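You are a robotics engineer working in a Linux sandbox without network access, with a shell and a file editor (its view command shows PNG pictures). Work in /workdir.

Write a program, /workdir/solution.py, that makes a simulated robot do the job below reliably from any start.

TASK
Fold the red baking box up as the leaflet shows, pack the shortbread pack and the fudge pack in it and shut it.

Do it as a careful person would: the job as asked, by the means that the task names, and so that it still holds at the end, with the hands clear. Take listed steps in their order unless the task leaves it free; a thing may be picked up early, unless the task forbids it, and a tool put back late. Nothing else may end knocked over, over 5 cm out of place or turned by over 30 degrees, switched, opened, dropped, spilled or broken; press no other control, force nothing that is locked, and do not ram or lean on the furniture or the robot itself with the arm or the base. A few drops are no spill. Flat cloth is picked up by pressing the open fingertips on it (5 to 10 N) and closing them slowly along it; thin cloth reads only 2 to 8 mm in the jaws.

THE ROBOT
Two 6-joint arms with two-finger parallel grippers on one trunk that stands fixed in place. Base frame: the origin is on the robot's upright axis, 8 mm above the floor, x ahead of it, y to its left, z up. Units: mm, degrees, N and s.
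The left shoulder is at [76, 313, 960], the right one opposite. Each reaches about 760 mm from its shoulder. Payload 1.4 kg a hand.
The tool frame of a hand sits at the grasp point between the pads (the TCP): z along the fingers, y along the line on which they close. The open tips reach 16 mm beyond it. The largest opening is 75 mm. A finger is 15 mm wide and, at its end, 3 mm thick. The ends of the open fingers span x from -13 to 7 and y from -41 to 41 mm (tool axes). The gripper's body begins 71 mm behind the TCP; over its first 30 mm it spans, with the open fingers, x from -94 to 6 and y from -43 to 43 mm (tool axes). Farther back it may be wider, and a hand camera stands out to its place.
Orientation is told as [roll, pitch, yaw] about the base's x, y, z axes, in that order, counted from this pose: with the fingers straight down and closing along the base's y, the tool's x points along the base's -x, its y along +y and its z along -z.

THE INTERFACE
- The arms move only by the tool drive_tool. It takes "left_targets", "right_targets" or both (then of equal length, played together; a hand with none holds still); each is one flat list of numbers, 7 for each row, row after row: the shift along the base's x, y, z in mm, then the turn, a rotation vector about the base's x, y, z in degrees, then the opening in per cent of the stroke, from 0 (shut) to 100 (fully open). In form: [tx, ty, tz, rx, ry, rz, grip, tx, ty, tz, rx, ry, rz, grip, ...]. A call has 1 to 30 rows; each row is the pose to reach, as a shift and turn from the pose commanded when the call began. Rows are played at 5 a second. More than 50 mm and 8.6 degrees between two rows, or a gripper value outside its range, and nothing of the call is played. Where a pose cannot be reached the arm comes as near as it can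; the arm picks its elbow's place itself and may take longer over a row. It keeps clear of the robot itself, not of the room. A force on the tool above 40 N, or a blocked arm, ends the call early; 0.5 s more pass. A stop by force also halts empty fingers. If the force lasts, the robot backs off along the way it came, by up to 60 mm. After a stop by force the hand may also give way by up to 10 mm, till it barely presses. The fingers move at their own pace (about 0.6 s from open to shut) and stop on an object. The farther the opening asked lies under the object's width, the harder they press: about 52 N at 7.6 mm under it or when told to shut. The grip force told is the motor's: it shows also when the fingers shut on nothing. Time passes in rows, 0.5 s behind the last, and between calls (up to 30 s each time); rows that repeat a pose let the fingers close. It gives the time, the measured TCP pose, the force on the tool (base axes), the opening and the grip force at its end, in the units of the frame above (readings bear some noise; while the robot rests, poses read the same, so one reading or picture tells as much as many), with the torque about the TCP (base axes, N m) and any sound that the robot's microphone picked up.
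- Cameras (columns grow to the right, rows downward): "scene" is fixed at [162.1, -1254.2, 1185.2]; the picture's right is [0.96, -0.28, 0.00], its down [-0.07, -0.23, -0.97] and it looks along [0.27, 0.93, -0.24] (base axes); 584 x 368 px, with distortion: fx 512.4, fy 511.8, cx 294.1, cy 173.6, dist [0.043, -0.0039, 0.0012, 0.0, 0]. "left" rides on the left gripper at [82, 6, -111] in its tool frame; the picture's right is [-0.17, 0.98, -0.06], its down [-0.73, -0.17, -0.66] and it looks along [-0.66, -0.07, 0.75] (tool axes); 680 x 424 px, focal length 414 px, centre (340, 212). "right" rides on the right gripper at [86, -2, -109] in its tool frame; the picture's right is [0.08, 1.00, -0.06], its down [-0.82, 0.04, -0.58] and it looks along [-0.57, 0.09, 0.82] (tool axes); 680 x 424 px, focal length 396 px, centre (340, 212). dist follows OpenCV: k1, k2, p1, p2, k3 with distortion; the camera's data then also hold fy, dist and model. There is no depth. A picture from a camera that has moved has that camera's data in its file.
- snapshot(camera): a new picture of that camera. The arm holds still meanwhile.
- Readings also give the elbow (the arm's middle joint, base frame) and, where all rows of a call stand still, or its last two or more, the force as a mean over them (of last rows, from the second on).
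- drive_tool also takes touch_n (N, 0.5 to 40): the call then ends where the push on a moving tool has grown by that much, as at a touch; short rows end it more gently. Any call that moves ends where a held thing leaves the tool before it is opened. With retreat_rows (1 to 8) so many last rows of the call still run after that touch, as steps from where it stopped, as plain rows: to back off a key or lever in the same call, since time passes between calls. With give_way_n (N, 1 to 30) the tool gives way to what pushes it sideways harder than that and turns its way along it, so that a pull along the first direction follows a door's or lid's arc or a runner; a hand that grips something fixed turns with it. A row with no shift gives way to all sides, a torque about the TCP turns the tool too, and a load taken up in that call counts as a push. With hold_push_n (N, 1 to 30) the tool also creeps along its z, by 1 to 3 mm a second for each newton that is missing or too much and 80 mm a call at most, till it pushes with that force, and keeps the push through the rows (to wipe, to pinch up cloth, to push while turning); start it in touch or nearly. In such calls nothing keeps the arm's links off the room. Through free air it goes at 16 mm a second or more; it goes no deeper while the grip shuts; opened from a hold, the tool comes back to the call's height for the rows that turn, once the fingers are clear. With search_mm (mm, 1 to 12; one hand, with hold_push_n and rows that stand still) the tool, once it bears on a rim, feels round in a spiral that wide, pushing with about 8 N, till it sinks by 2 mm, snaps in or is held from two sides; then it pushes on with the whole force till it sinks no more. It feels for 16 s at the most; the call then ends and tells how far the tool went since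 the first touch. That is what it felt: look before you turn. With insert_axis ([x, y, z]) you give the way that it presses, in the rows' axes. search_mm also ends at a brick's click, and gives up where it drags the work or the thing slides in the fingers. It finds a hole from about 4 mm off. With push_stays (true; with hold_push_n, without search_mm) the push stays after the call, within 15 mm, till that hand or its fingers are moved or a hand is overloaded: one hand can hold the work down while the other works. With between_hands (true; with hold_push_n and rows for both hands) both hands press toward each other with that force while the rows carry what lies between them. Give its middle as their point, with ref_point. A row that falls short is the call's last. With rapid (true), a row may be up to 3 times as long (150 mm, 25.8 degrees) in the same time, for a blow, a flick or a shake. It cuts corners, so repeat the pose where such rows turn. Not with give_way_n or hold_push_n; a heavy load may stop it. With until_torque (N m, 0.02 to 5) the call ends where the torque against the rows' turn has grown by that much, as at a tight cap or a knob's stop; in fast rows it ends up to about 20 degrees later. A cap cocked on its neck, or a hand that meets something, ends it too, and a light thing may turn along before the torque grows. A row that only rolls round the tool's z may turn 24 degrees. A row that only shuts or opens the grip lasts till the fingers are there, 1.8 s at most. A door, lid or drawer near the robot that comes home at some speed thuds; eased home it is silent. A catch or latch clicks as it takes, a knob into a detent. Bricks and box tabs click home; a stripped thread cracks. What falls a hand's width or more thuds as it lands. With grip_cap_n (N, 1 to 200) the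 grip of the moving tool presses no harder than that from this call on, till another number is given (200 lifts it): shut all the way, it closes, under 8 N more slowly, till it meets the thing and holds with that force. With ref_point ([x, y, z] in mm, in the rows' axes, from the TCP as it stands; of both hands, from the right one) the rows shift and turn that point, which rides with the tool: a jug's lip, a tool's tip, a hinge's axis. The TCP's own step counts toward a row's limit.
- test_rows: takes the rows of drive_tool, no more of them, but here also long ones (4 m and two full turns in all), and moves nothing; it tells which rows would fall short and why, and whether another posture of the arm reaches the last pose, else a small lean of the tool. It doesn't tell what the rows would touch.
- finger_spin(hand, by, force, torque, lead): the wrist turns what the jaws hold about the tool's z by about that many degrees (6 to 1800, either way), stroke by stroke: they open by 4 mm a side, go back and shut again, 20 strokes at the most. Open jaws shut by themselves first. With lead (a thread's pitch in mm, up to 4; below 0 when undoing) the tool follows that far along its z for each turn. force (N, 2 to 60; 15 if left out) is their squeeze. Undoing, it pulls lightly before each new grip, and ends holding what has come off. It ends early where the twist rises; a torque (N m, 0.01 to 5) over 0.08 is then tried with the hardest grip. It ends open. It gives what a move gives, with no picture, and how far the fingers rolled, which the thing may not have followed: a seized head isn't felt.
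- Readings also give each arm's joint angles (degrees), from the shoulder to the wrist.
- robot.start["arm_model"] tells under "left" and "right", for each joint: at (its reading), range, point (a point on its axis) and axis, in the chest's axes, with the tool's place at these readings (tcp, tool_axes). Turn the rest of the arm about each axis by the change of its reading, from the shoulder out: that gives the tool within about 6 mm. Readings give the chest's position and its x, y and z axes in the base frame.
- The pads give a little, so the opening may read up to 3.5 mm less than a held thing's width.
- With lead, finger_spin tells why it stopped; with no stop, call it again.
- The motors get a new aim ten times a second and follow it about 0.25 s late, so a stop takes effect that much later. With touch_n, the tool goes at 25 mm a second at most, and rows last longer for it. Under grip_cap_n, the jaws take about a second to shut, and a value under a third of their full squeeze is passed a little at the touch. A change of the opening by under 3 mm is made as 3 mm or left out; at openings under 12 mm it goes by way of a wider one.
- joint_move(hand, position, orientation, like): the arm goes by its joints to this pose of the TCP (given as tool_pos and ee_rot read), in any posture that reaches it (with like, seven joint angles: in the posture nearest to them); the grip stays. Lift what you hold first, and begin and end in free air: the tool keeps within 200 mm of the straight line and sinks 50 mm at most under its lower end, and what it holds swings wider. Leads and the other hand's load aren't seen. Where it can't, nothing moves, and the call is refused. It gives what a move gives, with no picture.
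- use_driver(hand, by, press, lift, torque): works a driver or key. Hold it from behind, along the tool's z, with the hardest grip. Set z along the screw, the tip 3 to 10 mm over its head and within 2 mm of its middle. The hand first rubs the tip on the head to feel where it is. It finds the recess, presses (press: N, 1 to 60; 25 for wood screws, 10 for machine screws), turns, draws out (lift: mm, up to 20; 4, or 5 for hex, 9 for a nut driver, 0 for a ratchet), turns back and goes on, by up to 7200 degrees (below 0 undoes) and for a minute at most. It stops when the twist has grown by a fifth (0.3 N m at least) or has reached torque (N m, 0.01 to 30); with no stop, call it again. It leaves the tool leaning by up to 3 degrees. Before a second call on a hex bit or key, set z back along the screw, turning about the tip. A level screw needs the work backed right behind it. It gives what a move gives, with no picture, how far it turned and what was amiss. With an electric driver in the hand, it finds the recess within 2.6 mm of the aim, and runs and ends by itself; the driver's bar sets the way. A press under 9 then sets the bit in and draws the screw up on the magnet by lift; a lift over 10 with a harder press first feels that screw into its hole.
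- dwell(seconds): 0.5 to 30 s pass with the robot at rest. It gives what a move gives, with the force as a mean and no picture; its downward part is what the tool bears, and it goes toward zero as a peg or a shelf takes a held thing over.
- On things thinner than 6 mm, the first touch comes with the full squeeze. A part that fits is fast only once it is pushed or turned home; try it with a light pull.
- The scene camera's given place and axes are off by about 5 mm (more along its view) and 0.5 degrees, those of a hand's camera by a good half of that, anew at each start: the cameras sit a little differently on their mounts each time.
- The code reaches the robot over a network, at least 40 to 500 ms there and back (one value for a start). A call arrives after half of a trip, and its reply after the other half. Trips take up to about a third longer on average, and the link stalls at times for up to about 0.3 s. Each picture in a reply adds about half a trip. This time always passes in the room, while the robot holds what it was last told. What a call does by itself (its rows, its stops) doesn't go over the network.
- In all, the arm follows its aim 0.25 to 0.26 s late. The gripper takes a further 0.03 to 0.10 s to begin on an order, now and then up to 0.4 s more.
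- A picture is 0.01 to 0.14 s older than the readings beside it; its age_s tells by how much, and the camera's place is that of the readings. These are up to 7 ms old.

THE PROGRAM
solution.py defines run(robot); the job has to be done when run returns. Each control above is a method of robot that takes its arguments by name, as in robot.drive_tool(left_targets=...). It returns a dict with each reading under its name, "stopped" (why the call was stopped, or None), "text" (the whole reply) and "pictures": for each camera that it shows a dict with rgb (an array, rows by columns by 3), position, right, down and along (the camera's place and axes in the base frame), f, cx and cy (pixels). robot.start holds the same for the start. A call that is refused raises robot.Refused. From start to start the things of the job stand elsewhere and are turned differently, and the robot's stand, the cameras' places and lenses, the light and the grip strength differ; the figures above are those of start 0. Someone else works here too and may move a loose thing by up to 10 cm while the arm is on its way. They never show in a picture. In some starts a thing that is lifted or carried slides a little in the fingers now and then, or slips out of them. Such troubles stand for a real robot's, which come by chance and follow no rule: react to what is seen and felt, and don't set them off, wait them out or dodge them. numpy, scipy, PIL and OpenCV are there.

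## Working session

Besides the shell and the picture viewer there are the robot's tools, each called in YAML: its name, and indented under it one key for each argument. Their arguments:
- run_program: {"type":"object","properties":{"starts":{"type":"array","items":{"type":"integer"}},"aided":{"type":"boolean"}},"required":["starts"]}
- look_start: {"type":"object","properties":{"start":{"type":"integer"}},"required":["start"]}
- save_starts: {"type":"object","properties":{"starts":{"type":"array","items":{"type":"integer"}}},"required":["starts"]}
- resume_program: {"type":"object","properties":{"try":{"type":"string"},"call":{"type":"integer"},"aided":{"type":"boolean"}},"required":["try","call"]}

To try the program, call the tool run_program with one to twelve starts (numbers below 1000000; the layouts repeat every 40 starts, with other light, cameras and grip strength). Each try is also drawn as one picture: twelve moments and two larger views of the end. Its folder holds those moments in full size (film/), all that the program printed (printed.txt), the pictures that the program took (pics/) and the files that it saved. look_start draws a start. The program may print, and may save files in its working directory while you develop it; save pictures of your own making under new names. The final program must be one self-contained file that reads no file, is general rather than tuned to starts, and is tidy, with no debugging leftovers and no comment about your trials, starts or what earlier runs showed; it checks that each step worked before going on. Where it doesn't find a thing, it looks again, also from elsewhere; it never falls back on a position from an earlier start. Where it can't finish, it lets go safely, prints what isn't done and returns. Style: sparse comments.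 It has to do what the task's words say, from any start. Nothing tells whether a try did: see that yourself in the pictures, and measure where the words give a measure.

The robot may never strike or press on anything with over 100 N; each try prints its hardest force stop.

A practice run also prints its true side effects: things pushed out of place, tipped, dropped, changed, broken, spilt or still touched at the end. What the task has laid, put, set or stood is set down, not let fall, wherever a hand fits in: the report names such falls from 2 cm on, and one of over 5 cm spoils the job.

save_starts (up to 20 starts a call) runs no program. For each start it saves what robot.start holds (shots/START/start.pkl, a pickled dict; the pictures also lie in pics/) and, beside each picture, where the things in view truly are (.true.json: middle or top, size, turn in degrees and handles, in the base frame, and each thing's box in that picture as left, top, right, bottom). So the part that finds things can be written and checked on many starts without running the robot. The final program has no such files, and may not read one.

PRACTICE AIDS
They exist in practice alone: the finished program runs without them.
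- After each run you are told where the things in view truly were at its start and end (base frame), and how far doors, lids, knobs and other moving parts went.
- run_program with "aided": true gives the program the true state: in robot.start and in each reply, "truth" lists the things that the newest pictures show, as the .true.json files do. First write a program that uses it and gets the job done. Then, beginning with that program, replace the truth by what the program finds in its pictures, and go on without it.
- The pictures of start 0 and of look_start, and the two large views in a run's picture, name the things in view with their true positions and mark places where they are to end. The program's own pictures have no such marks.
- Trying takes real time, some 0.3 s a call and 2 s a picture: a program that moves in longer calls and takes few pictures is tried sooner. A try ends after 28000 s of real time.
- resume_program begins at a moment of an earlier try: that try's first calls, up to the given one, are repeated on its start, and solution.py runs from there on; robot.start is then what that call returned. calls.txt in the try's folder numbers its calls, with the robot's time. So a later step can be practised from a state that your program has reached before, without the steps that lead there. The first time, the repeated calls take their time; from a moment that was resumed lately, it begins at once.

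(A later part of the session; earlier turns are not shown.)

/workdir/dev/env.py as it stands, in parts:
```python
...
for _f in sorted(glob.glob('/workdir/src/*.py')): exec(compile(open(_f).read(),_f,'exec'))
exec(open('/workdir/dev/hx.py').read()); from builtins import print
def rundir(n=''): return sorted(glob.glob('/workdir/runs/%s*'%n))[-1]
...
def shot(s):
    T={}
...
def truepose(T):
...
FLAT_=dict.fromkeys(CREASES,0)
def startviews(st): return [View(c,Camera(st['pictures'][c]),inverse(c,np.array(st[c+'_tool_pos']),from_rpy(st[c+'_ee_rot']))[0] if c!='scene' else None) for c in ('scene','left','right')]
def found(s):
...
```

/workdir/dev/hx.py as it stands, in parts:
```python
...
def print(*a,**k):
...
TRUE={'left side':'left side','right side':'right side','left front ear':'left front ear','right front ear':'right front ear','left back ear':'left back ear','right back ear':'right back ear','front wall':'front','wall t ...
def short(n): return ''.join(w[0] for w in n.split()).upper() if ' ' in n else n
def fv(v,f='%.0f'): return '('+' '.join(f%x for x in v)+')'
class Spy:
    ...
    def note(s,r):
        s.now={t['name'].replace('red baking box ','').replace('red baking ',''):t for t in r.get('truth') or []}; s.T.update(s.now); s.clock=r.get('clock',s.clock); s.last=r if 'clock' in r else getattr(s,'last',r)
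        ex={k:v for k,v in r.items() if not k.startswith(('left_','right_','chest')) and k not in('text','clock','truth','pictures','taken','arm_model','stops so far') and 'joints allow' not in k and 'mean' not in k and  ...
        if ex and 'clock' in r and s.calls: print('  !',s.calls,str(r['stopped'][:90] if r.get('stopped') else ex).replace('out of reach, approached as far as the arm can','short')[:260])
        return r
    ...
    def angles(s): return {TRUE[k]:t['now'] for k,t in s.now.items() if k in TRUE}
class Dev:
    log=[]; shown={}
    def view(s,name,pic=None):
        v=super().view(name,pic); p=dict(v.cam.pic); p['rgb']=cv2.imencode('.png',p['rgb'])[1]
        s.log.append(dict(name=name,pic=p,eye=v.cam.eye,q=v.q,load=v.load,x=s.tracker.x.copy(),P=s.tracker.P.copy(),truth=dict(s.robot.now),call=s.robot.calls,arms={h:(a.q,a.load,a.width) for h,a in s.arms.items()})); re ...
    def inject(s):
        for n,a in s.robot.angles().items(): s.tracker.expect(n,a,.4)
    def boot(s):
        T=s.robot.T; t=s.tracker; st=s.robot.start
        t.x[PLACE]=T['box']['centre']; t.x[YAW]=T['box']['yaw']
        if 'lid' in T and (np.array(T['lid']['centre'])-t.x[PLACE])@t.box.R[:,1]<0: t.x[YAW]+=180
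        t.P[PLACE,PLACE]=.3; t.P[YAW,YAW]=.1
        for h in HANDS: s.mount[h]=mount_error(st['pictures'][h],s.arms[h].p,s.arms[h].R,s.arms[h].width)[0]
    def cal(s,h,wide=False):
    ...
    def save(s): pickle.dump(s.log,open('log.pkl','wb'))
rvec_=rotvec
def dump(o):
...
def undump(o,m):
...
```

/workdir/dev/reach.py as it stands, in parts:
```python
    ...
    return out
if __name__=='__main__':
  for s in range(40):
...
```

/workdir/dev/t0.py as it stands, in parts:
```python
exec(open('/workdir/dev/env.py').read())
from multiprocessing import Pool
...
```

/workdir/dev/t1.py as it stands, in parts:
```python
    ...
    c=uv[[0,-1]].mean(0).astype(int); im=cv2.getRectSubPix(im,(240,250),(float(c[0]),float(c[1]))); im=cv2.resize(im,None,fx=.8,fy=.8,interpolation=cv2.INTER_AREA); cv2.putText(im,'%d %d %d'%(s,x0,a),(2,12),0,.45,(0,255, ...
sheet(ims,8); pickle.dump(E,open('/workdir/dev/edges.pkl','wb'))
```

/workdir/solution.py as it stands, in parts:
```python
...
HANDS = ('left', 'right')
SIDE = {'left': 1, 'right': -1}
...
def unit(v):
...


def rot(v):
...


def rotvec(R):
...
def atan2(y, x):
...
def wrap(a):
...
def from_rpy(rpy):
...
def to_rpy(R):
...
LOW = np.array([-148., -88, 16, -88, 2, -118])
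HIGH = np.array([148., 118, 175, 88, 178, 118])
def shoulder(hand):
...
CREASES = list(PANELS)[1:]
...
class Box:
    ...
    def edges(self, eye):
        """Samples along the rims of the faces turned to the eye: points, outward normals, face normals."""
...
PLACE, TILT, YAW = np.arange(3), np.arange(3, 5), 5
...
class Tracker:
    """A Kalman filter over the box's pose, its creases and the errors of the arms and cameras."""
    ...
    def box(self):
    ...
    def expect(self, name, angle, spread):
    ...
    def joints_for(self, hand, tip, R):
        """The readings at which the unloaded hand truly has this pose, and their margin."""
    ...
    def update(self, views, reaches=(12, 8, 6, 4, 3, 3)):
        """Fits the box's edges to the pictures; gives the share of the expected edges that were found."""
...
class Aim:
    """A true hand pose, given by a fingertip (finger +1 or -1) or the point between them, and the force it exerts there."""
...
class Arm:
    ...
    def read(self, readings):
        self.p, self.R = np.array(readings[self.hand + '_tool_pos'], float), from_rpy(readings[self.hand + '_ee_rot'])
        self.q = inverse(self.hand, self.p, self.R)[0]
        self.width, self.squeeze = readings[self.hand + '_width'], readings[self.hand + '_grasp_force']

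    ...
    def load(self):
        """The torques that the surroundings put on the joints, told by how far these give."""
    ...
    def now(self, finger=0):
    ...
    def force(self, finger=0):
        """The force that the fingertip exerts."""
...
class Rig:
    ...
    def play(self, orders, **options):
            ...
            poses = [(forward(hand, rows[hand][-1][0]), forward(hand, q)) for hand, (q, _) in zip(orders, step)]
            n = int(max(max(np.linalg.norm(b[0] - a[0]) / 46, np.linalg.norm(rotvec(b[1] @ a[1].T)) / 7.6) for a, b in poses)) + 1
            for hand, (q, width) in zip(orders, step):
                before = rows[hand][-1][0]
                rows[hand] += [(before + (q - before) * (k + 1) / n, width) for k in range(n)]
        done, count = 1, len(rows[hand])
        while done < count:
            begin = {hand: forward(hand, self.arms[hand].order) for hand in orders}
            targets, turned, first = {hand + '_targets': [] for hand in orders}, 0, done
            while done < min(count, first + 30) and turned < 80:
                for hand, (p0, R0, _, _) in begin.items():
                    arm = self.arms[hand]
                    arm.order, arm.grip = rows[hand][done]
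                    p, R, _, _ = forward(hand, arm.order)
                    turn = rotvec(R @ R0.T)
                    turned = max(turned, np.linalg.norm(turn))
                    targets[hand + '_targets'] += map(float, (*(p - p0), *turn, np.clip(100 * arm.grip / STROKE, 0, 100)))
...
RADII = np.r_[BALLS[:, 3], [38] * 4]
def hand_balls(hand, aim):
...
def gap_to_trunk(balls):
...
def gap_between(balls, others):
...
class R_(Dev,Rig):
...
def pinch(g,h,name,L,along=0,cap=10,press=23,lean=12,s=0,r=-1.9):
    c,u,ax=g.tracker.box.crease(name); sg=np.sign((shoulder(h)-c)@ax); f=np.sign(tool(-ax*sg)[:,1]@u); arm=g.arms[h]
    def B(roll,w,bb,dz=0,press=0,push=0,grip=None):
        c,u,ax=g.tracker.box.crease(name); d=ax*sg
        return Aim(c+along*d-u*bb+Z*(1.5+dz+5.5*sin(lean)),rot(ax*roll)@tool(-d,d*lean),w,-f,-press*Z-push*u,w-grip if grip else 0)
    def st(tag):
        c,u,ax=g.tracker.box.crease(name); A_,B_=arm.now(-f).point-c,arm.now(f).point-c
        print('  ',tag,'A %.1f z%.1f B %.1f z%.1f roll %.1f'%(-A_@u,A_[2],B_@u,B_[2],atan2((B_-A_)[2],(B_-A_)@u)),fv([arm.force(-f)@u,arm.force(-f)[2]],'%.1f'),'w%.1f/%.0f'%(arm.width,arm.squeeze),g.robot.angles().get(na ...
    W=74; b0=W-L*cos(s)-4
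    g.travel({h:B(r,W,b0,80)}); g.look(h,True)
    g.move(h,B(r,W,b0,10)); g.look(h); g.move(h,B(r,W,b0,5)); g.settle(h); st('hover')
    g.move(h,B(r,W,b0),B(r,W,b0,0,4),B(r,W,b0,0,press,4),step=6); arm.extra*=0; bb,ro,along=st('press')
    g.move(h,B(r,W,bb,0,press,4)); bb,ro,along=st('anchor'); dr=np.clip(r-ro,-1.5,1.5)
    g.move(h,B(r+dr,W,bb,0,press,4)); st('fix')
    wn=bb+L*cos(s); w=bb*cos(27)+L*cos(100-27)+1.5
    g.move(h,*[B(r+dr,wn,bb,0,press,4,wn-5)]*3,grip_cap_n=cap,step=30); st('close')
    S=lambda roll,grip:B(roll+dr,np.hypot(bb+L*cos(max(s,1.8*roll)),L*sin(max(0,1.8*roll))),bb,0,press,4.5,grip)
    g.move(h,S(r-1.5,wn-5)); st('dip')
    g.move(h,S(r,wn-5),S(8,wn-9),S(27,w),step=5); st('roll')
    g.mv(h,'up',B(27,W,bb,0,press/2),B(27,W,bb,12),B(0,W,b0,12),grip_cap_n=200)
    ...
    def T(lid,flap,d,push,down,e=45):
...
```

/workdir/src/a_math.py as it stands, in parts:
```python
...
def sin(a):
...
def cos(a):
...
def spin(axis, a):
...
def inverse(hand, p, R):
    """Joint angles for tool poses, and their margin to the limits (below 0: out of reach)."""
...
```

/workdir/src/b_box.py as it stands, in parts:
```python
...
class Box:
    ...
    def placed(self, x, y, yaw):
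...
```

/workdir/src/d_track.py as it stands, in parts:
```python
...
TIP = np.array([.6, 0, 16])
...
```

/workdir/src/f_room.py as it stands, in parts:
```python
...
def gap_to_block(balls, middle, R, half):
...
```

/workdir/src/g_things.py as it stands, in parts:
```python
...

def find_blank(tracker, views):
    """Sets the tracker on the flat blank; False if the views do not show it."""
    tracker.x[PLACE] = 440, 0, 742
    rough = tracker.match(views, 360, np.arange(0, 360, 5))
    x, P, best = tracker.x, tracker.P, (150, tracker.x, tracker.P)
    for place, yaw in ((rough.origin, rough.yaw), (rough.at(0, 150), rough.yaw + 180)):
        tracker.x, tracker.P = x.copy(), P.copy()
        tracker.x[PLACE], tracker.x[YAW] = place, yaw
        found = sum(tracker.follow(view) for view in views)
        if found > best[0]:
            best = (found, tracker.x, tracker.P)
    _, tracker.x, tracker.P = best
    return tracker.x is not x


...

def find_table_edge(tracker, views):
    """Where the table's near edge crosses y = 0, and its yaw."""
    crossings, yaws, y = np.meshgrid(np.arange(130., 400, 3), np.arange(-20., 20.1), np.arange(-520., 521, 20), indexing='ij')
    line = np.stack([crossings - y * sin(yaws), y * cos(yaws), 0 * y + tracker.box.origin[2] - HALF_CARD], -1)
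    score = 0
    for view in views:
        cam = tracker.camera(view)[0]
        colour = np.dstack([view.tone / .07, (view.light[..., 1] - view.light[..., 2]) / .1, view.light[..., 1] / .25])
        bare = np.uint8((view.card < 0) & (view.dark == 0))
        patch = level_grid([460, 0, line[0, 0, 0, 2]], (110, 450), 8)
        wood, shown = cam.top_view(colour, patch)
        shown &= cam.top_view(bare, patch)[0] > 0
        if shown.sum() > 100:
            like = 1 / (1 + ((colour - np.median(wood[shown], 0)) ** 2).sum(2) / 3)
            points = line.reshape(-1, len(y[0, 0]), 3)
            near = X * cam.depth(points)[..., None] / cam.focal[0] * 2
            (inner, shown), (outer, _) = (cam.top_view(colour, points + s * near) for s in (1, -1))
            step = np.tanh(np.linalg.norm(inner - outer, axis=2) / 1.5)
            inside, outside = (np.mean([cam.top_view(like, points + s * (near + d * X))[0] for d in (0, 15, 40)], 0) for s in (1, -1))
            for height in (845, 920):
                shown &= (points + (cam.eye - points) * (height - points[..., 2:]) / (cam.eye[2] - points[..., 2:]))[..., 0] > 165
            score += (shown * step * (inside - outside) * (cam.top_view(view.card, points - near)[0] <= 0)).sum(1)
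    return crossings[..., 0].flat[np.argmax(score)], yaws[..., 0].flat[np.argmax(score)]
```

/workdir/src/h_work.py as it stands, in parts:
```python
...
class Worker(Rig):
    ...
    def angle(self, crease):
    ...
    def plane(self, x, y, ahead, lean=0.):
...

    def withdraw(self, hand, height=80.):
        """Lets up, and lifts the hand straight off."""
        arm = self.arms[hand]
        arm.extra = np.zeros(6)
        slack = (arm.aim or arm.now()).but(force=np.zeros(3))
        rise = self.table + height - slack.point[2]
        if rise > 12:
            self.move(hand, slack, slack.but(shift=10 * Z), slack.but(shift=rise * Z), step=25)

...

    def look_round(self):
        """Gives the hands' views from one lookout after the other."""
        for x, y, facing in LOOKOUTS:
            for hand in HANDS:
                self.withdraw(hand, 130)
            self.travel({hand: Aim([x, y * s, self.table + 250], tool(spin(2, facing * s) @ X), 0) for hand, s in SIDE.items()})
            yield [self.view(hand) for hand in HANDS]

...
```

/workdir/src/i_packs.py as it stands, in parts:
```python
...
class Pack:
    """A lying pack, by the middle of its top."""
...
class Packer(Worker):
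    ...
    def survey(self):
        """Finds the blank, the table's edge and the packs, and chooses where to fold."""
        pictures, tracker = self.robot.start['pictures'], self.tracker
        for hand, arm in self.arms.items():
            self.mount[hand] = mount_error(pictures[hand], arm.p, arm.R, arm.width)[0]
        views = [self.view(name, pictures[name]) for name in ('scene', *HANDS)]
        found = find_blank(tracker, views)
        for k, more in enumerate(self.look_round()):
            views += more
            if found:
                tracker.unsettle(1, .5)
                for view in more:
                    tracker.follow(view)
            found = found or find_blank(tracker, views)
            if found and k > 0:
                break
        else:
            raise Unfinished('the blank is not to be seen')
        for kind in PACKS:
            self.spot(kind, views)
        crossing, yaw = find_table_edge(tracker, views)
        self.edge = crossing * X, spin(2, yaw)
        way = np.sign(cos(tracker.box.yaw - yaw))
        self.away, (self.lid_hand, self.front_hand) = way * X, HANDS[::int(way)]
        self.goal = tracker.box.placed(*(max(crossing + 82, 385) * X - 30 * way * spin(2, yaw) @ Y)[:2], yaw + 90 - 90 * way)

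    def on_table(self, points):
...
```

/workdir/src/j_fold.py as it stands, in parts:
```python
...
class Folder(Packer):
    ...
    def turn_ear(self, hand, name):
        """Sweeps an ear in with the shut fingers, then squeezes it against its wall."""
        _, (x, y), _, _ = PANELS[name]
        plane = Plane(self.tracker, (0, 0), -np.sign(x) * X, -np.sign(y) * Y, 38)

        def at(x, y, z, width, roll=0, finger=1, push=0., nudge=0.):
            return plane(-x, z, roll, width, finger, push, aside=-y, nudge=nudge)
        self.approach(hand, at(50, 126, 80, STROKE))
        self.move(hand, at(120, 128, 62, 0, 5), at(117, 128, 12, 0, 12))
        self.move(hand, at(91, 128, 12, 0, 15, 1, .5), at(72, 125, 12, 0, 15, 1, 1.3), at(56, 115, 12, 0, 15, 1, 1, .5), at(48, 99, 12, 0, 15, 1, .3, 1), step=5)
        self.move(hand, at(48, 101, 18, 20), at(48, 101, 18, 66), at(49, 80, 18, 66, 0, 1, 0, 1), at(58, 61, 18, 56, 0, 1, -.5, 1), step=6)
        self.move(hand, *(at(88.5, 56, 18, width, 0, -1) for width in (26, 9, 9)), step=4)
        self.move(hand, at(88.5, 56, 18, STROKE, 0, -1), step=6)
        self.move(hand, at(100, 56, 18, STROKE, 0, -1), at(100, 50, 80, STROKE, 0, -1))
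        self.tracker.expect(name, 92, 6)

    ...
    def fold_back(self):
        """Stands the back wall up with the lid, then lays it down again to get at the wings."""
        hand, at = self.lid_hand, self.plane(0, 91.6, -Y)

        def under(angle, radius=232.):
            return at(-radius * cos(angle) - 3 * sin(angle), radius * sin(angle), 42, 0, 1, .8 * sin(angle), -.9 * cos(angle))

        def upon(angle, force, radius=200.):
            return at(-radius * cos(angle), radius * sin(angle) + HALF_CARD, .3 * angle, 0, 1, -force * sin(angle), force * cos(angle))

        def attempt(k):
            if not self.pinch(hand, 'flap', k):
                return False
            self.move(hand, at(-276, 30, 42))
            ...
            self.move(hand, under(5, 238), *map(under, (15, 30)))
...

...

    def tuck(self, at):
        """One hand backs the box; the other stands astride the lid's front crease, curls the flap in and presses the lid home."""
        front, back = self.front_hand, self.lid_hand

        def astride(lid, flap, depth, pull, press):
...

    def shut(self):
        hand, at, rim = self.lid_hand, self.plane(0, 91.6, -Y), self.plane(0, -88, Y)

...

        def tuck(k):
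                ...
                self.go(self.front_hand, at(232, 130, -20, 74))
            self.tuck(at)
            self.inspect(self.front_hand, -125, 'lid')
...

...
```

```bash
cd /workdir && python3 - <<'E'
s=open('dev/hx.py').read()
a=s.index('class Dev:'); b=s.index('rvec_=rotvec')
new='''def trace(*a):
    with open('trace.txt','a') as f: builtins.print(*a,file=f)
def both(*a): print(*a); trace('>>',*a)
class DevJob(Folder):
    log=[]; shown={}; depth=0
    def view(s,name,pic=None):
        v=super().view(name,pic); p=dict(v.cam.pic); p['rgb']=cv2.imencode('.png',p['rgb'])[1]
        s.log.append(dict(name=name,pic=p,eye=v.cam.eye,q=v.q,load=v.load,x=s.tracker.x.copy(),P=s.tracker.P.copy(),truth=dict(s.robot.T),call=s.robot.calls,by=s.who(),arms={h:(a.q,a.load,a.width) for h,a in s.arms.items()})); return v
    def who(s):
        import traceback
        st=[f for f in traceback.extract_stack() if f.filename==DevJob.who.__code__.co_filename and f.lineno<trace.__code__.co_firstlineno and f.name not in('look','approach','go','attempt','insist','move','<listcomp>','<genexpr>')]
        return '%s:%d'%(st[-1].name,st[-1].lineno) if st else ''
    def off(s):
        t=s.robot.T.get('box'); b=s.tracker.box
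        return np.r_[(b.R.T@(t['centre']-b.origin))[:3],(t['yaw']-b.yaw+90)%180-90] if t else np.zeros(4)
    def true(s,n): return {TRUE[k]:t['now'] for k,t in s.robot.T.items() if k in TRUE}.get(n,np.nan)
    def look(s,h,*creases):
        ok=super().look(h,*creases); e=s.log[-1]; e['post']=s.tracker.x.copy(); e['creases']=creases; e['ok']=ok
        bad=[n for n in CREASES if abs(s.angle(n)-s.true(n))>(5 if n in creases else 15)]
        (both if not ok or set(bad)&set(creases) else trace)(s.robot.calls,'look#%d'%(len(s.log)-1),h[0],e['by'],'' if ok else 'LOST',fv(s.off()),*['%s=%.0f/%.0f'%(short(n),s.angle(n),s.true(n)) for n in dict.fromkeys([*creases,*bad])])
        if CHEAT:
            for n in set(bad)&set(creases): s.tracker.expect(n,s.true(n),3)
        return ok
    def spot(s,kind,*a,**k):
        ok=super().spot(kind,*a,**k); t=s.robot.T.get(kind+' pack'); d=np.r_[(s.packs[kind].place-t['centre'])[:2],(s.packs[kind].yaw-t['yaw']+90)%180-90] if ok and t else np.zeros(3)
        (both if not ok or abs(d).max()>25 else trace)(s.robot.calls,'spot#%d'%(len(s.log)-1),kind,s.who(),fv(d) if ok else 'NONE',fv(t['centre']) if t else ''); return ok
    def play(s,orders,**k):
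        try: return super().play(orders,**k)
        finally:
            for h in orders: s.show(h,s.who())
    def show(s,h,tag=''):
        a=s.arms[h]; b=s.tracker.box; f=a.aim.finger if a.aim else 0; n=a.now(f); out=''
        for k,v in s.robot.angles().items():
            if abs(v-s.shown.get(k,0))>.9: out+=' %s=%.0f'%(short(k),v); s.shown[k]=v
        d=s.off()
        if abs(d-s.shown.get('d',0)).max()>=1.5: out+=' dB'+fv(d); s.shown['d']=d
        trace(s.robot.calls,tag,h[0],fv(b.R.T@(n.point-b.origin)),'e'+fv(b.R.T@(n.point-a.aim.point)) if a.aim else '','r'+fv(b.R.T@rvec_(n.R@a.aim.R.T)) if a.aim else '','F'+fv(b.R.T@a.force(f)),'w%.0f/%.0f'%(a.width,a.squeeze),out)
    def keep(s,step):
        d={k:v for k,v in s.__dict__.items() if k not in('robot',)}; d['shown']=s.shown; d['step']=step; d['calls']=s.robot.calls; d['T']=s.robot.T
        pickle.dump(dump(d),open('state_%s_%d.pkl'%(step,s.robot.calls),'wb'))
    def restore(s):
        import base64,zlib
        D=[undump(pickle.loads(zlib.decompress(base64.b64decode(b))),{}) for b in BLOBS]
        s.__dict__.update(min(D,key=lambda d:sum(np.linalg.norm(d['arms'][h].p-s.arms[h].p) for h in HANDS))); s.robot.calls=s.calls; s.robot.T={**s.T,**s.robot.T}
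        for a in s.arms.values(): a.tracker=s.tracker
def report(name,after):
    f=getattr(Folder,name)
    def g(s,*a,**k):
        c=s.robot.calls; r=f(s,*a,**k); both(c,name,after(s,r,*a)); return r
    setattr(DevJob,name,g)
def ang(s,*n): return ' '.join('%s=%.0f'%(short(k),s.true(k)) for k in n)
report('pinch',lambda s,r,h,n,k,*a:'%d %s est%.0f '%(k,'+' if r else '-',s.angle(n))+ang(s,n))
report('bend',lambda s,r,h,n,*a:ang(s,n)); report('turn_ear',lambda s,r,h,n:ang(s,n))
for n_ in('raise_front','roll_in','unroll_front','seat'): report(n_,lambda s,r,*a:ang(s,'front','rim','inner')+' c%d'%s.clicks)
for n_ in('fold_back','lift_lid','swing_lid','tuck'): report(n_,lambda s,r,*a:ang(s,'back','lid','flap'))
report('slide',lambda s,r,path,spots:'%s %s left%s'%(list(spots.values()),fv([*(path[-1].origin-path[0].origin)[:2],wrap(path[-1].yaw-path[0].yaw)]),fv(s.off()[[0,1,3]])))
report('pick',lambda s,r,k:'%s %s'%(k,r)); report('draw_near',lambda s,r,k:'')
report('survey',lambda s,r:'edge %.0f %.0f box %s off%s'%(s.edge[0][0],atan2(*s.edge[1][1::-1,0]),fv([*s.tracker.box.origin,s.tracker.box.yaw]),fv(s.off())))
def inbox(s,k):
    t,b=s.robot.T.get(k+' pack'),s.robot.T.get('box')
    return fv([*(np.array(t['centre'])-b['centre'])@s.tracker.box.R,(t['yaw']-b['yaw'])%180]) if t else ''
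report('pack_in',lambda s,r,k,x:inbox(s,k))
STEPS=['survey','arrange','fold_sides','fold_ears','fold_front','fold_back','fold_wings','pack','shut','let_go']
def run(robot):
    g=DevJob(Spy(robot)); g.step='survey'
    if BLOBS and robot.start.get('clock',0)>0: g.restore()
    try:
        for step in STEPS[STEPS.index(g.step):]:
            g.keep(step)
            if step==STOP: break
            getattr(g,step)()
        both('END t=%.0f calls=%d pics=%d'%(g.robot.clock,g.robot.calls,len(g.log)))
    except (Unfinished,robot.Refused) as e: both('FAILED',g.robot.calls,step,e)
    except Exception:
        import traceback; both(traceback.format_exc()[-700:])
    finally: pickle.dump(g.log,open('log.pkl','wb'))
'''
open('dev/hx.py','w').write(s[:a]+new+s[b:])
E
cat > dev/mk.sh <<'E'
#!/bin/bash
# usage: mk.sh STOP CHEAT [state files]
cd /workdir; cat src/*.py dev/hx.py > solution.py
python3 - "$@" >> solution.py <<'P'
import sys,zlib,base64
print("STOP=%r\nCHEAT=%s\nBLOBS=%r"%(sys.argv[1],sys.argv[2],[base64.b64encode(zlib.compress(open(f,'rb').read())).decode() for f in sys.argv[3:]]))
P
E
cat > dev/dry.py <<'E'
exec(open('/workdir/dev/env.py').read())
import traceback,collections
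from multiprocessing import Pool
E=pickle.load(open('/workdir/dev/edges.pkl','rb'))
class M:
    class Refused(Exception): pass
    def __init__(m,st): m.start=st; m.cur=dict(st,stopped=None); m.n=m.rows=0
    def drive_tool(m,**k):
        m.n+=1
        for h in HANDS:
            if h+'_targets' in k:
                p0=np.array(m.cur[h+'_tool_pos']); R0=from_rpy(m.cur[h+'_ee_rot']); rows=np.reshape(k[h+'_targets'],(-1,7)); m.rows+=len(rows); last=np.zeros(7)
                for r in rows:
                    assert np.linalg.norm(r[:3]-last[:3])<50 and np.linalg.norm(rotvec(rot(r[3:6])@rot(last[3:6]).T))<8.6; last=r
                m.cur[h+'_tool_pos']=p0+r[:3]; m.cur[h+'_ee_rot']=to_rpy(rot(r[3:6])@R0); m.cur[h+"_width"]=r[6]*.75; m.cur[h+'_grasp_force']=8*(k.get('grip_cap_n')==10)
        return {k:v for k,v in m.cur.items() if k.startswith(('left_','right_')) or k=='stopped'}
on=Arm.now; oo=Arm.orders
Arm.now=lambda arm,finger=0: Aim(arm.aim.tip+arm.aim.R[:,1]*finger*arm.aim.width/2,arm.aim.R,arm.aim.width,finger) if arm.aim else on(arm,finger)
def orders(arm,aims): arm.path=aims; return oo(arm,aims)
Arm.orders=orders; Tracker.follow=lambda *a:1
class D(Folder):
    def view(s,*a): s.pics+=1
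    def look(s,*a): s.pics+=1; return True
    def spot(s,kind,*a): s.packs[kind]=s.tp[kind]; return True
    def holds_pack(s,h): return abs(s.arms[h].grip-22)<.01
    def pick(s,kind): s.kind=kind; r=super().pick(kind); s.notes.append('%s%s'%(kind[0],r and (r[0][0],*r[1][1:]))); s.form=r and r[1]; return r
    def draw_near(s,p):
        super().draw_near(p); h=min(HANDS,key=lambda hand: np.linalg.norm(p.place-shoulder(hand))); s.tp[s.kind]=Pack(p.place+55*unit((shoulder(h)+[360,120*SIDE[h],0]-p.place)*[1,1,0]),p.yaw); s.notes.append('draw')
    def set_down(s,h,aim): super().set_down(h,aim); b=unit(-aim.R[:,0]*[1,1,0]); s.tp[s.kind]=Pack(np.r_[(aim.point-b*s.form[3])[:2],s.table+20],atan2(b[1],b[0])); s.notes.append('>'+fv(aim.point[:2])*(s.angle('front')<45))
    def slide(s,path,spots): super().slide(path,spots); s.notes.append('slide%s'%list(spots.values()))
    def play(s,orders,**k):
        f=[x for x in traceback.extract_stack() if '/src/' in x.filename and x.name not in('move','travel','go','approach','withdraw','settle')][-1]; tag='%s:%d'%(f.name,f.lineno)
        b=s.tracker.box; big=RADII>10.5; n=len(next(iter(orders.values())))
        for i in sorted({*range(0,n,2),n-1}):
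            A={h:s.arms[h].path[i] if h in orders else s.arms[h].now() for h in HANDS}; B={h:hand_balls(h,A[h]) for h in HANDS}
            for h in orders:
                q,mg=s.tracker.joints_for(h,A[h].tip,A[h].R); o=orders[h][i][0]; j=np.minimum(q-LOW,HIGH-q).argmin()+1
                d={'trunk':(gap_to_trunk(B[h]),15),'hand':(gap_between(*B.values()),16),'table':((B[h][:,2]-RADII)[big].min()-s.table,8),'j%d'%j:(mg,4),'order':(np.minimum(o-LOW,HIGH-o).min(),0)}
                for kk,(v,lim) in d.items():
                    if v<lim: s.bad[tag+' '+kk]=min(s.bad.get(tag+' '+kk,99),v)
        return super().play(orders,**k)
def one(a):
    s,edge,steps=a; st,T=shot(s); g=D(M(st)); g.pics=0; g.notes=[]; g.bad={}; o,yaw=truepose(T); g.tracker.x[PLACE]=o; g.tracker.x[YAW]=yaw
    g.tp={k:Pack(np.r_[T[k+' pack']['centre'][:2],o[2]+18.5],T[k+' pack']['yaw']) for k in PACKS}
    G=globals(); G['find_blank']=lambda *a:True; G['find_table_edge']=lambda *a:edge or E[s]; G['mount_error']=lambda *a:(np.zeros(3),0)
    try:
        for st_ in steps:
            if st_=='skip':
                for n in CREASES: g.tracker.expect(n,0 if n in('back','lid') else 90,1)
            elif st_=='jump': g.tracker.x[[0,1,YAW]]=*g.goal.origin[:2],g.goal.yaw; g.bad={}
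            else: getattr(g,st_)()
    except Unfinished as e: g.notes.append('FAILED %s'%e)
    return g.notes,g.bad,(g.robot.n,g.robot.rows,g.pics)
if __name__=='__main__':
    if sys.argv[1]=='fold': J=[(s,e,['survey','jump']+[x for x in STEPS[2:] if x!='pack']) for s in(11,) for e in eval(sys.argv[2])]; N=['%d/%d'%j[1] for j in J]
    else: J=[(s,None,['survey','arrange','skip','pack']) for s in eval(sys.argv[2])]; N=[j[0] for j in J]
    W=collections.defaultdict(list)
    for n,(notes,bad,c) in zip(N,Pool(2).map(one,J,1)):
        print(n,' '.join(notes).replace("'",'').replace(', ',',') or c)
        for k,v in bad.items(): W[k].append('%s:%.0f'%(n,v))
    for k,v in W.items(): print(k,*v[:8],'+%d'%(len(v)-8) if len(v)>8 else '')
E
export OMP_NUM_THREADS=1; time python3 dev/dry.py fold "[(250,0),(250,14),(250,-14),(340,0),(340,13),(340,-13)]"; python3 -c "
exec(open('/workdir/dev/env.py').read())
print(shot(11)[1]['fudge pack'],shot(11)[1]['leaflet'])"
```

```text
250/0 (195, 1760, 45)
250/14 (195, 1767, 45)
250/-14 (193, 1747, 45)
340/0 (195, 1768, 45)
340/13 (195, 1760, 45)
340/-13 (193, 1764, 45)
turn_ear:117 trunk 250/14:10 250/-14:-5 
turn_ear:118 trunk 250/14:12 250/-14:-2 
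turn_ear:117 j4 250/14:-12 340/13:-28 
turn_ear:117 order 250/14:-6 250/-14:-3 340/13:-6 340/-13:-3 
turn_ear:118 j4 250/14:-11 250/-14:-3 340/13:-27 340/-13:-20 
turn_ear:118 order 250/14:-10 250/-14:-4 340/13:-10 340/-13:-5 
turn_ear:117 j3 250/-14:-9 340/-13:-25 
turn_ear:118 j3 250/-14:-8 340/-13:-24 
attempt:223 j4 250/-14:-4 340/-13:-13 
attempt:223 order 250/-14:-5 340/-13:-14 
attempt:224 j4 250/-14:-4 340/-13:-13 
attempt:224 order 250/-14:-3 340/-13:-12 
attempt:225 j4 250/-14:2 340/-13:-9 
attempt:226 j4 250/-14:1 340/-13:-9 
attempt:226 order 250/-14:-0 340/-13:-10 
attempt:227 j4 250/-14:-13 340/0:4 340/-13:-25 
attempt:227 order 250/-14:-13 340/-13:-26 
attempt:230 j4 250/-14:-3 340/-13:-20 
attempt:230 order 250/-14:-2 340/-13:-19 
lift_lid:253 j4 250/-14:2 340/-13:-14 
lift_lid:258 j4 250/-14:-25 340/0:4 340/-13:-24 
lift_lid:258 order 250/-14:-26 340/-13:-24 
swing_lid:269 j4 250/-14:-24 340/-13:-22 
swing_lid:269 order 250/-14:-23 340/-13:-22 
swing_lid:270 j4 250/-14:-13 340/-13:-15 
swing_lid:270 order 250/-14:-12 340/-13:-14 
pinch:27 j3 340/13:-12 
pinch:27 order 340/13:-3 
pinch:28 j3 340/13:-11 
pinch:28 order 340/13:-3 
pinch:32 j3 340/13:-6 
pinch:32 order 340/13:-3 
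pinch:34 j3 340/13:-6 
pinch:34 order 340/13:-3 
pinch:37 j3 340/13:-6 
pinch:45 j3 340/13:-5 
pinch:49 j3 340/13:-3 
pinch:49 order 340/13:-3 
bend:67 j3 340/13:-3 
bend:67 order 340/13:-3 
attempt:225 order 340/-13:-10 
hold:128 j3 340/-13:-2 
hold:128 order 340/-13:-3 
pinch:27 j4 340/-13:1 
lift_lid:253 order 340/-13:-15 
lift_lid:254 j4 340/-13:-13 
lift_lid:254 order 340/-13:-13 
lift_lid:256 j4 340/-13:2 
lift_lid:257 j4 340/-13:3 
swing_lid:271 j4 340/-13:0 
{'name': 'fudge pack', 'centre': [570.0, 185.0, 751.0], 'size': [135.0, 52.0, 20.0], 'yaw': 167.0, 'tilt': 0, 'foot_top_z': [741.0, 761.0], 'box': [548, 262, 651, 332]} {'name': 'leaflet', 'centre': [650.0, -171.0, 874.0], 'size': [420.0, 193.0, 265.0], 'yaw': -89.0, 'tilt': 0, 'foot_top_z': [741.0, 1007.0], 'box': [193, 245, 435, 418]}
real	0m9.598s
user	0m18.029s
sys	0m0.127s
```

```bash
cd /workdir && cat > dev/t2.py <<'E'
import sys; sys.argv=['x']; __name__='x'
exec(open('/workdir/dev/dry.py').read())
REC=collections.defaultdict(list); op=D.play
def play(s,orders,**k):
    st=[x.name for x in traceback.extract_stack() if '/src/' in x.filename and x.name not in('move','travel','go','approach','withdraw','settle','attempt','insist')]; b=s.tracker.box
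    for h in orders:
        if st[-1] not in('rest','look_round'):
            for a in s.arms[h].path[-1:] if 'travel' in [x.name for x in traceback.extract_stack()] else s.arms[h].path: REC[st[-1],h].append(((a.tip-a.R@TIP-b.origin)@b.R,b.R.T@a.R))
    return Folder.play(s,orders,**k)
D.play=play
one((11,(250,0),['survey','jump']+[x for x in STEPS[2:] if x!='pack']))
REC={k:[np.array(x) for x in zip(*v)] for k,v in REC.items()}
def mg(k,cx,cy,yaw):
    P,R=REC[k]; B=spin(2,yaw); P=P@B.T+[cx,cy,735]; R=B@R; c=P+R@[90,0,-118]
    return inverse(k[1],P,R)[1].min(),(np.hypot(np.maximum(c[:,0]-145,0),np.maximum(abs(c[:,2]-880)-40,0))-18).min()
for k in REC:
    rows=[]
    for cy in(-110,-30,50):
        rows.append(' '.join('%d-%d'%(min([cx for cx in range(300,480,5) if mg(k,cx,cy,yaw)[1]>15]),max([0]+[cx for cx in range(300,480,5) if mg(k,cx,cy,yaw)[0]>5])) for yaw in(-12,-6,0,6,12)))
    print(k[0][:10].ljust(10),k[1][0],' | '.join(rows).replace('300-','-').replace('-475','-'))
E
export OMP_NUM_THREADS=1; python3 dev/t2.py
```

```text
hold       l -455 - - 305- 320- | - - - 305- 320- | - - - 305- 320-
pinch      r 325-460 310-450 -440 -435 -425 | 325-440 310-425 -415 -400 -390 | 325-400 310-385 -370 -355 -340
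bend       r 315- - -465 -455 -445 | 315-460 -445 -435 -425 -415 | 315-420 -405 -395 -380 -365
inspect    r - - - - - | - - - - - | - - -465 -460 -455
hold       r -465 - - - 310- | -400 -410 -420 -430 310-440 | -300 -305 -315 -325 310-335
turn_ear   l -335 -365 305-400 335-430 360-465 | -355 -385 305-415 335-445 360- | -365 -390 305-420 335-445 360-
inspect    l -415 -425 -430 -440 -445 | - - - - - | - - - - -
turn_ear   r 360-465 335-440 305-415 -390 -0 | 360- 335-445 305-420 -390 -365 | 360- 335-440 305-410 -380 -350
raise_fron r 330- 310- - -460 -420 | 330- 310- - - -450 | 330- 310- - - -460
roll_in    r - - - - - | - - - - -470 | - -465 -455 -445 -430
seat       r - - - - - | - - - -470 -460 | -440 -435 -425 -420 -410
pinch      l -385 -415 -445 330- 360- | -410 -440 -465 330- 360- | -410 -440 -470 330- 360-
fold_back  l -345 -390 -430 325- 365- | -0 -350 -420 325-465 365- | -0 -0 -0 325-370 365-
fold_wings l -450 - - - 330- | -465 - - - 330- | -465 - - - 330-
bend       l -410 -440 -470 330- 360- | -435 -460 - 330- 360- | -445 -470 - 330- 360-
lift_lid   l -330 -345 -355 315-365 355-370 | -0 -345 -420 315-430 355-440 | -0 -0 -0 315-380 355-
swing_lid  l -365 -400 -410 320-425 370-435 | -0 -365 -435 320- 370- | -0 -0 -320 320-410 370-
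shut       r 310- - - - - | 310- - - - - | 310- - - - -470
tuck       l -395 -410 -425 -440 305-450 | -450 -460 - - 305- | -470 - - - 305-
tuck       r 310- - - - -465 | 310- - -470 -460 -455 | 310-430 -425 -415 -410 -405
```

```bash
cd /workdir && python3 - <<'E'
p='src/i_packs.py'; s=open(p).read()
s=s.replace('''        way = np.sign(cos(tracker.box.yaw - yaw))
''','''        way = np.sign(cos(tracker.box.yaw))
''').replace('''        self.goal = tracker.box.placed(*(max(crossing + 82, 385) * X - 30 * way * spin(2, yaw) @ Y)[:2], yaw + 90 - 90 * way)
''','''        borne = [crossing - way * y * sin(yaw) + margin for y, margin in ((-240, 15), (-80, 60), (60, 60), (340, 10))]
        self.goal = tracker.box.placed(np.clip(max(borne), 375, 412), -30 * way, 90 - 90 * way)
''')
open(p,'w').write(s)
p='src/j_fold.py'; s=open(p).read()
s=s.replace("hand, at = self.lid_hand, self.plane(0, 91.6, -Y)\n","hand, at = self.lid_hand, self.plane(0, 91.6, -Y, 8)\n")
s=s.replace("self.lid_hand, self.plane(0, 91.6, -Y), self.plane(0, -88, Y)","self.lid_hand, self.plane(0, 91.6, -Y, 8), self.plane(0, -88, Y)")
s=s.replace("def tuck(self, at):","def tuck(self):").replace("self.tuck(at)","self.tuck()").replace("front, back = self.front_hand, self.lid_hand\n","front, back, at = self.front_hand, self.lid_hand, self.plane(0, 91.6, -Y)\n")
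s=s.replace("at(120, 128, 62, 0, 5), at(117, 128, 12, 0, 12)","at(120, 128, 62, 0, 2), at(117, 128, 12, 0, 8)")
open(p,'w').write(s)
p='dev/dry.py'; s=open(p).read()
s=s.replace("'j%d'%j:(mg,4),","'j%d'%j:(mg,3),'leaf':(gap_to_block(B[h],s.L['centre'],spin(2,s.L['yaw']),np.array(s.L['size'])/2),10),").replace("g.pics=0;","g.pics=0; g.L=T['leaflet'];")
open(p,'w').write(s)
E
export OMP_NUM_THREADS=1; python3 dev/t1.py; python3 -c "
import pickle; print(' '.join('%d:%d/%d'%(i,*e) for i,e in enumerate(pickle.load(open('dev/edges.pkl','rb')))))"; python3 dev/dry.py fold "[(250,0),(340,10),(340,-10)]"; time python3 dev/dry.py arr "range(20)"
```

```text
0:292/14 1:268/-9 2:247/-7 3:250/3 4:277/12 5:289/-14 6:247/-1 7:247/-10 8:274/6 9:208/5 10:271/14 11:352/7 12:148/0 13:244/0 14:289/20 15:319/-5 16:307/11 17:379/-4 18:202/-5 19:334/9 20:211/-15 21:256/1 22:337/-2 23:256/-12 24:298/5 25:187/9 26:274/9 27:205/12 28:253/1 29:289/-4 30:178/0 31:262/7 32:280/14 33:307/-10 34:319/12 35:397/13 36:166/-8 37:322/-10 38:349/-20 39:385/-15
250/0 (195, 1778, 45)
340/10 (195, 1765, 45)
340/-10 (195, 1765, 45)
turn_ear:117 leaf 250/0:-7 340/10:-44 340/-10:-43 
turn_ear:118 leaf 250/0:-5 340/10:-42 340/-10:-41 
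pinch:27 leaf 340/10:-26 340/-10:-24 
pinch:28 leaf 340/10:-26 340/-10:-24 
pinch:32 leaf 340/10:-26 340/-10:-24 
pinch:34 leaf 340/10:-26 340/-10:-24 
pinch:37 leaf 340/10:-26 340/-10:-24 
pinch:45 leaf 340/10:-22 340/-10:-20 
pinch:49 leaf 340/10:-22 340/-10:-21 
bend:67 leaf 340/10:-16 340/-10:-14 
bend:74 leaf 340/10:6 340/-10:7 
turn_ear:119 leaf 340/10:0 340/-10:2 
turn_ear:120 leaf 340/10:2 340/-10:3 
turn_ear:121 leaf 340/10:7 340/-10:9 
turn_ear:116 leaf 340/10:-7 340/-10:-5 multiprocessing.pool.RemoteTraceback: 
"""
Traceback (most recent call last):
  File "/workdir/dev/dry.py", line 43, in one
    s,edge,steps=a; st,T=shot(s); g=D(M(st)); g.pics=0; g.L=T['leaflet']; g.notes=[]; g.bad={}; o,yaw=truepose(T); g.tracker.x[PLACE]=o; g.tracker.x[YAW]=yaw
                                                            ~^^^^^^^^^^^
KeyError: 'leaflet'
"""

The above exception was the direct cause of the following exception:

Traceback (most recent call last):
  File "/workdir/dev/dry.py", line 58, in <module>
    for n,(notes,bad,c) in zip(N,Pool(2).map(one,J,1)):
                                 ~~~~~~~~~~~^^^^^^^^^
KeyError: 'leaflet'

real	0m1.036s
user	0m1.367s
sys	0m0.076s
```

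```bash
cd /workdir && export OMP_NUM_THREADS=1; python3 - <<'E'
exec(open('/workdir/dev/env.py').read())
E=pickle.load(open('dev/edges.pkl','rb')); out=[]
for s in range(40):
    L=shot(s)[1].get('leaflet')
    if L:
        c=L['centre']; a=(L['yaw']+180)%180-90; x0,ya=E[s]
        out.append('%d:(%d %d %d)e%d/%d d%d'%(s,c[0],c[1],a,x0,ya,(c[0]-x0)*cos(ya)+c[1]*sin(ya)))
print('  '.join(out))
E
```

```text
10:(730 217 0)e271/14 d497  11:(650 -171 1)e352/7 d274
```

```bash
cd /workdir && export OMP_NUM_THREADS=1; python3 - <<'E'
import pickle
E=pickle.load(open('dev/edges.pkl','rb'))
for k,v in {6:(200,-3),11:(160,0),12:(260,0),14:(330,5),17:(200,5),20:(230,-8),23:(200,-12),27:(190,10),32:(250,14),33:(200,-10),35:(250,10),38:(220,-12),39:(200,5)}.items(): E[k]=v
pickle.dump(E,open('dev/edges.pkl','wb'))
p='dev/dry.py'; s=open(p).read()
s=s.replace("g.L=T['leaflet'];","g.L=T.get('leaflet',dict(centre=[2000,0,0],yaw=0,size=[1,1,1]));")
open(p,'w').write(s)
p='src/i_packs.py'; s=open(p).read()
s=s.replace("np.clip(max(borne), 375, 412)","np.clip(max(*borne, min(crossing + 185, 375)), 345, 412)")
open(p,'w').write(s)
E
sed -i "s/; pickle.dump(E,open('\/workdir\/dev\/edges.pkl','wb'))//" dev/t1.py; time python3 dev/dry.py arr "range(40)" | cut -c1-230
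```

```text
multiprocessing.pool.RemoteTraceback: 
"""
Traceback (most recent call last):
  File "/workdir/dev/dry.py", line 51, in one
    else: getattr(g,st_)()
          ~~~~~~~~~~~~~~^^
  File "/workdir/src/i_packs.py", line 276, in arrange
    self.insist(attempt, 10, 'the box cannot be slid into reach')
    ~~~~~~~~~~~^^^^^^^^^^^^^^^^^^^^^^^^^^^^^^^^^^^^^^^^^^^^^^^^^^
  File "/workdir/src/h_work.py", line 139, in insist
    if attempt(k):
       ~~~~~~~^^^
  File "/workdir/src/i_packs.py", line 261, in attempt
    self.clear_away(kind, True)
    ~~~~~~~~~~~~~~~^^^^^^^^^^^^
  File "/workdir/src/i_packs.py", line 206, in clear_away
    self.insist(attempt, 8, f'the {kind} pack cannot be set aside')
    ~~~~~~~~~~~^^^^^^^^^^^^^^^^^^^^^^^^^^^^^^^^^^^^^^^^^^^^^^^^^^^^
  File "/workdir/src/h_work.py", line 139, in insist
    if attempt(k):
       ~~~~~~~^^^
  File "/workdir/src/i_packs.py", line 203, in attempt
    self.set_down(hand, aim)
    ~~~~~~~~~~~~~^^^^^^^^^^^
  File "/workdir/dev/dry.py", line 29, in set_down
    def set_down(s,h,aim): super().set_down(h,aim); b=unit(-aim.R[:,0]*[1,1,0]); s.tp[s.kind]=Pack(np.r_[(aim.point-b*s.form[3])[:2],s.table+20],atan2(b[1],b[0])); s.notes.append('>'+fv(aim.point[:2])*(s.angle('front')<45))
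                                                                                                                                                                                       ~~~~~~~~~~~~~~~~~^^~~~~~~~~~~~~~~~~~~~~
TypeError: can't multiply sequence by non-int of type 'numpy.bool'
"""

The above exception was the direct cause of the following exception:

Traceback (most recent call last):
  File "/workdir/dev/dry.py", line 58, in <module>
    for n,(notes,bad,c) in zip(N,Pool(2).map(one,J,1)):
                                 ~~~~~~~~~~~^^^^^^^^^
TypeError: can't multiply sequence by non-int of type 'numpy.bool'

real	0m10.433s
user	0m19.849s
sys	0m0.131s
```

```bash
cd /workdir && export OMP_NUM_THREADS=1; sed -i "s/\*(s.angle('front')<45))/*int(s.angle('front')<45))/" dev/dry.py; time python3 dev/dry.py arr "range(40)" 2>&1 | sed 's/,0,0,0)/)/g; s/slide\[(0,-60),(0,250)\]/S/g' | cut -c1-230 | tail -70
```

```text
0 f(r,35,5,-15) >(622 -288) S s(l) > f(r,28,0,0) >
1 S f(l,35,-5,0) >(419 411) s(r,20,0,0) > f(l) >
2 s(l) >(423 412) S s(l) > f(r) >
3 s(l) >(434 400) S s(l) > f(r) >
4 slide[(0,-60),(0,210)] s(l) > f(r,28,0,0) >
5 f(l,20,0,0) >(631 275) S s(r) > f(l,20,5,0) >
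6 f(l) >(427 419) S s(r) > f(l) >
7 f(l) >(422 386) S f(l) >(422 386) f(l) >(422 386) f(l) >(422 386) f(l) >(422 386) f(l) >(422 386) f(l) >(422 386) f(l) >(422 386) f(l) >(422 386) FAILED the fudge pack cannot be set aside
8 s(l) >(391 465) S s(l) > f(r,-18,0,0) >
9 S f(r) >(429 -408) s(l) > f(r) >
10 S s(l,10,0,0) > f(r,28,-5,0) >
11 f(l,10,0,0) >(425 410) s(r) > f(l) >
12 S s(r) > f(l,28,-5,0) >
13 s(l) >(429 410) S f(r) >(429 -410) s(l) > f(r) >
14 S draw fNone f(r,0,-10,0) >(452 -414) s(l,28,-5,0) > f(r) >
15 f(r) >(428 -414) S s(l) >(441 421) s(l) > f(r) >
16 s(r,20,5,0) >(630 -375) f(l) >(414 418) slide[(0,-60),(55,250)] s(r,20,-5,0) > f(l) >
17 s(r) >(372 -527) f(l) >(430 412) S s(r) > f(l) >
18 s(r) >(432 -412) S f(l) >(424 412) s(r) > f(l) >
19 s(r) >(488 -427) S f(l) >(416 408) s(r) > f(l) >
20 f(l,20,0,0) FAILED there is no room for the fudge pack
21 s(l) FAILED there is no room for the shortbread pack
22 f(l) >(436 407) S s(r,10,5,0) > f(l) >
23 f(l,20,0,0) >(431 390) S f(l) >(396 418) s(r) > f(l) >
24 S draw sNone s(r,-9,-5,0) >(420 -421) s(r) > f(l,20,0,0) >
25 s(l) >(388 427) S s(l) > f(r) >
26 s(l) >(406 477) f(r) >(425 -411) slide[(0,-60),(55,210)] s(l) > f(r) >
27 f(l) >(383 430) slide[(0,-60),(0,210)] s(r,10,0,0) >(412 -424) s(r) > f(l) >
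28 s(l) >(410 453) S f(r) >(425 -410) s(l) > f(r) >
29 f(r) >(402 -458) S s(l,35,0,0) > f(r) >
30 s(l) >(423 410) f(r) >(423 -430) S s(l) > f(r) >
31 S f(l) >(418 412) s(r) > f(l) >
32 S f(r,35,0,-15) >(588 -261) s(l) > f(r,0,-5,0) >
33 f(l,10,0,0) >(437 395) S f(l) >(421 418) s(r) > f(l) >
34 s(l) >(419 420) S f(r,35,5,0) >(642 -246) s(l) > f(r,28,0,0) >
35 s(l) >(424 427) f(r) >(534 -429) slide[(55,-60),(0,250)] s(l) > f(r,0,-5,0) >
36 s(r) >(374 -423) f(l) >(412 420) S s(r) > f(l) >
37 f(r,20,0,0) >(266 -574) slide[(0,-115),(0,250)] draw sNone s(l,-18,10,0) >(460 291) s(l) >(480 409) s(l) > f(r) >
38 f(l) >(430 293) S f(l) >(430 293) f(l) >(430 293) f(l) >(430 293) f(l) >(430 293) f(l) >(430 293) f(l) >(430 293) f(l) >(430 293) f(l) >(430 293) FAILED the fudge pack cannot be set aside
39 s(r) >(422 -412) S s(r) > f(l) >
look_round:82 j4 1:2 2:3 6:2 8:2 9:2 10:2 14:2 15:3 +9
set_down:169 j3 5:-3 16:-3 19:-3 35:-3 
set_down:169 order 5:-3 8:-12 16:-3 19:-3 35:-3 37:-6 
attempt:265 j3 5:-4 35:-5 
attempt:265 order 5:-3 35:-3 
attempt:266 j3 5:-3 35:-2 
attempt:266 order 5:-3 35:-3 
carry:159 j4 8:-9 37:2 
carry:159 order 8:-10 16:-3 19:-3 
set_down:166 j4 8:-4 37:2 
set_down:166 order 8:-4 19:-3 
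set_down:169 j4 8:-11 34:3 37:-6 
inspect:123 j4 8:-8 
inspect:123 order 8:-7 19:-3 
pick:125 j3 14:-3 24:-3 37:-3 
pick:125 order 14:-3 24:-3 37:-3 
carry:159 j3 16:-3 19:-2 
rest:71 j3 16:-5 32:-2 
rest:71 order 16:-3 32:-3 
rest:75 j3 16:-3 
rest:75 order 16:-3 
set_down:166 j3 19:-2 
inspect:123 j3 19:-2 
rest:75 j4 32:3 
draw_near:113 j3 37:-12 
draw_near:113 order 37:-3 
draw_near:114 j3 37:-12 
draw_near:114 order 37:-3 
pick:125 j4 37:-3 
real	0m26.819s
user	0m51.409s
sys	0m0.223s
```

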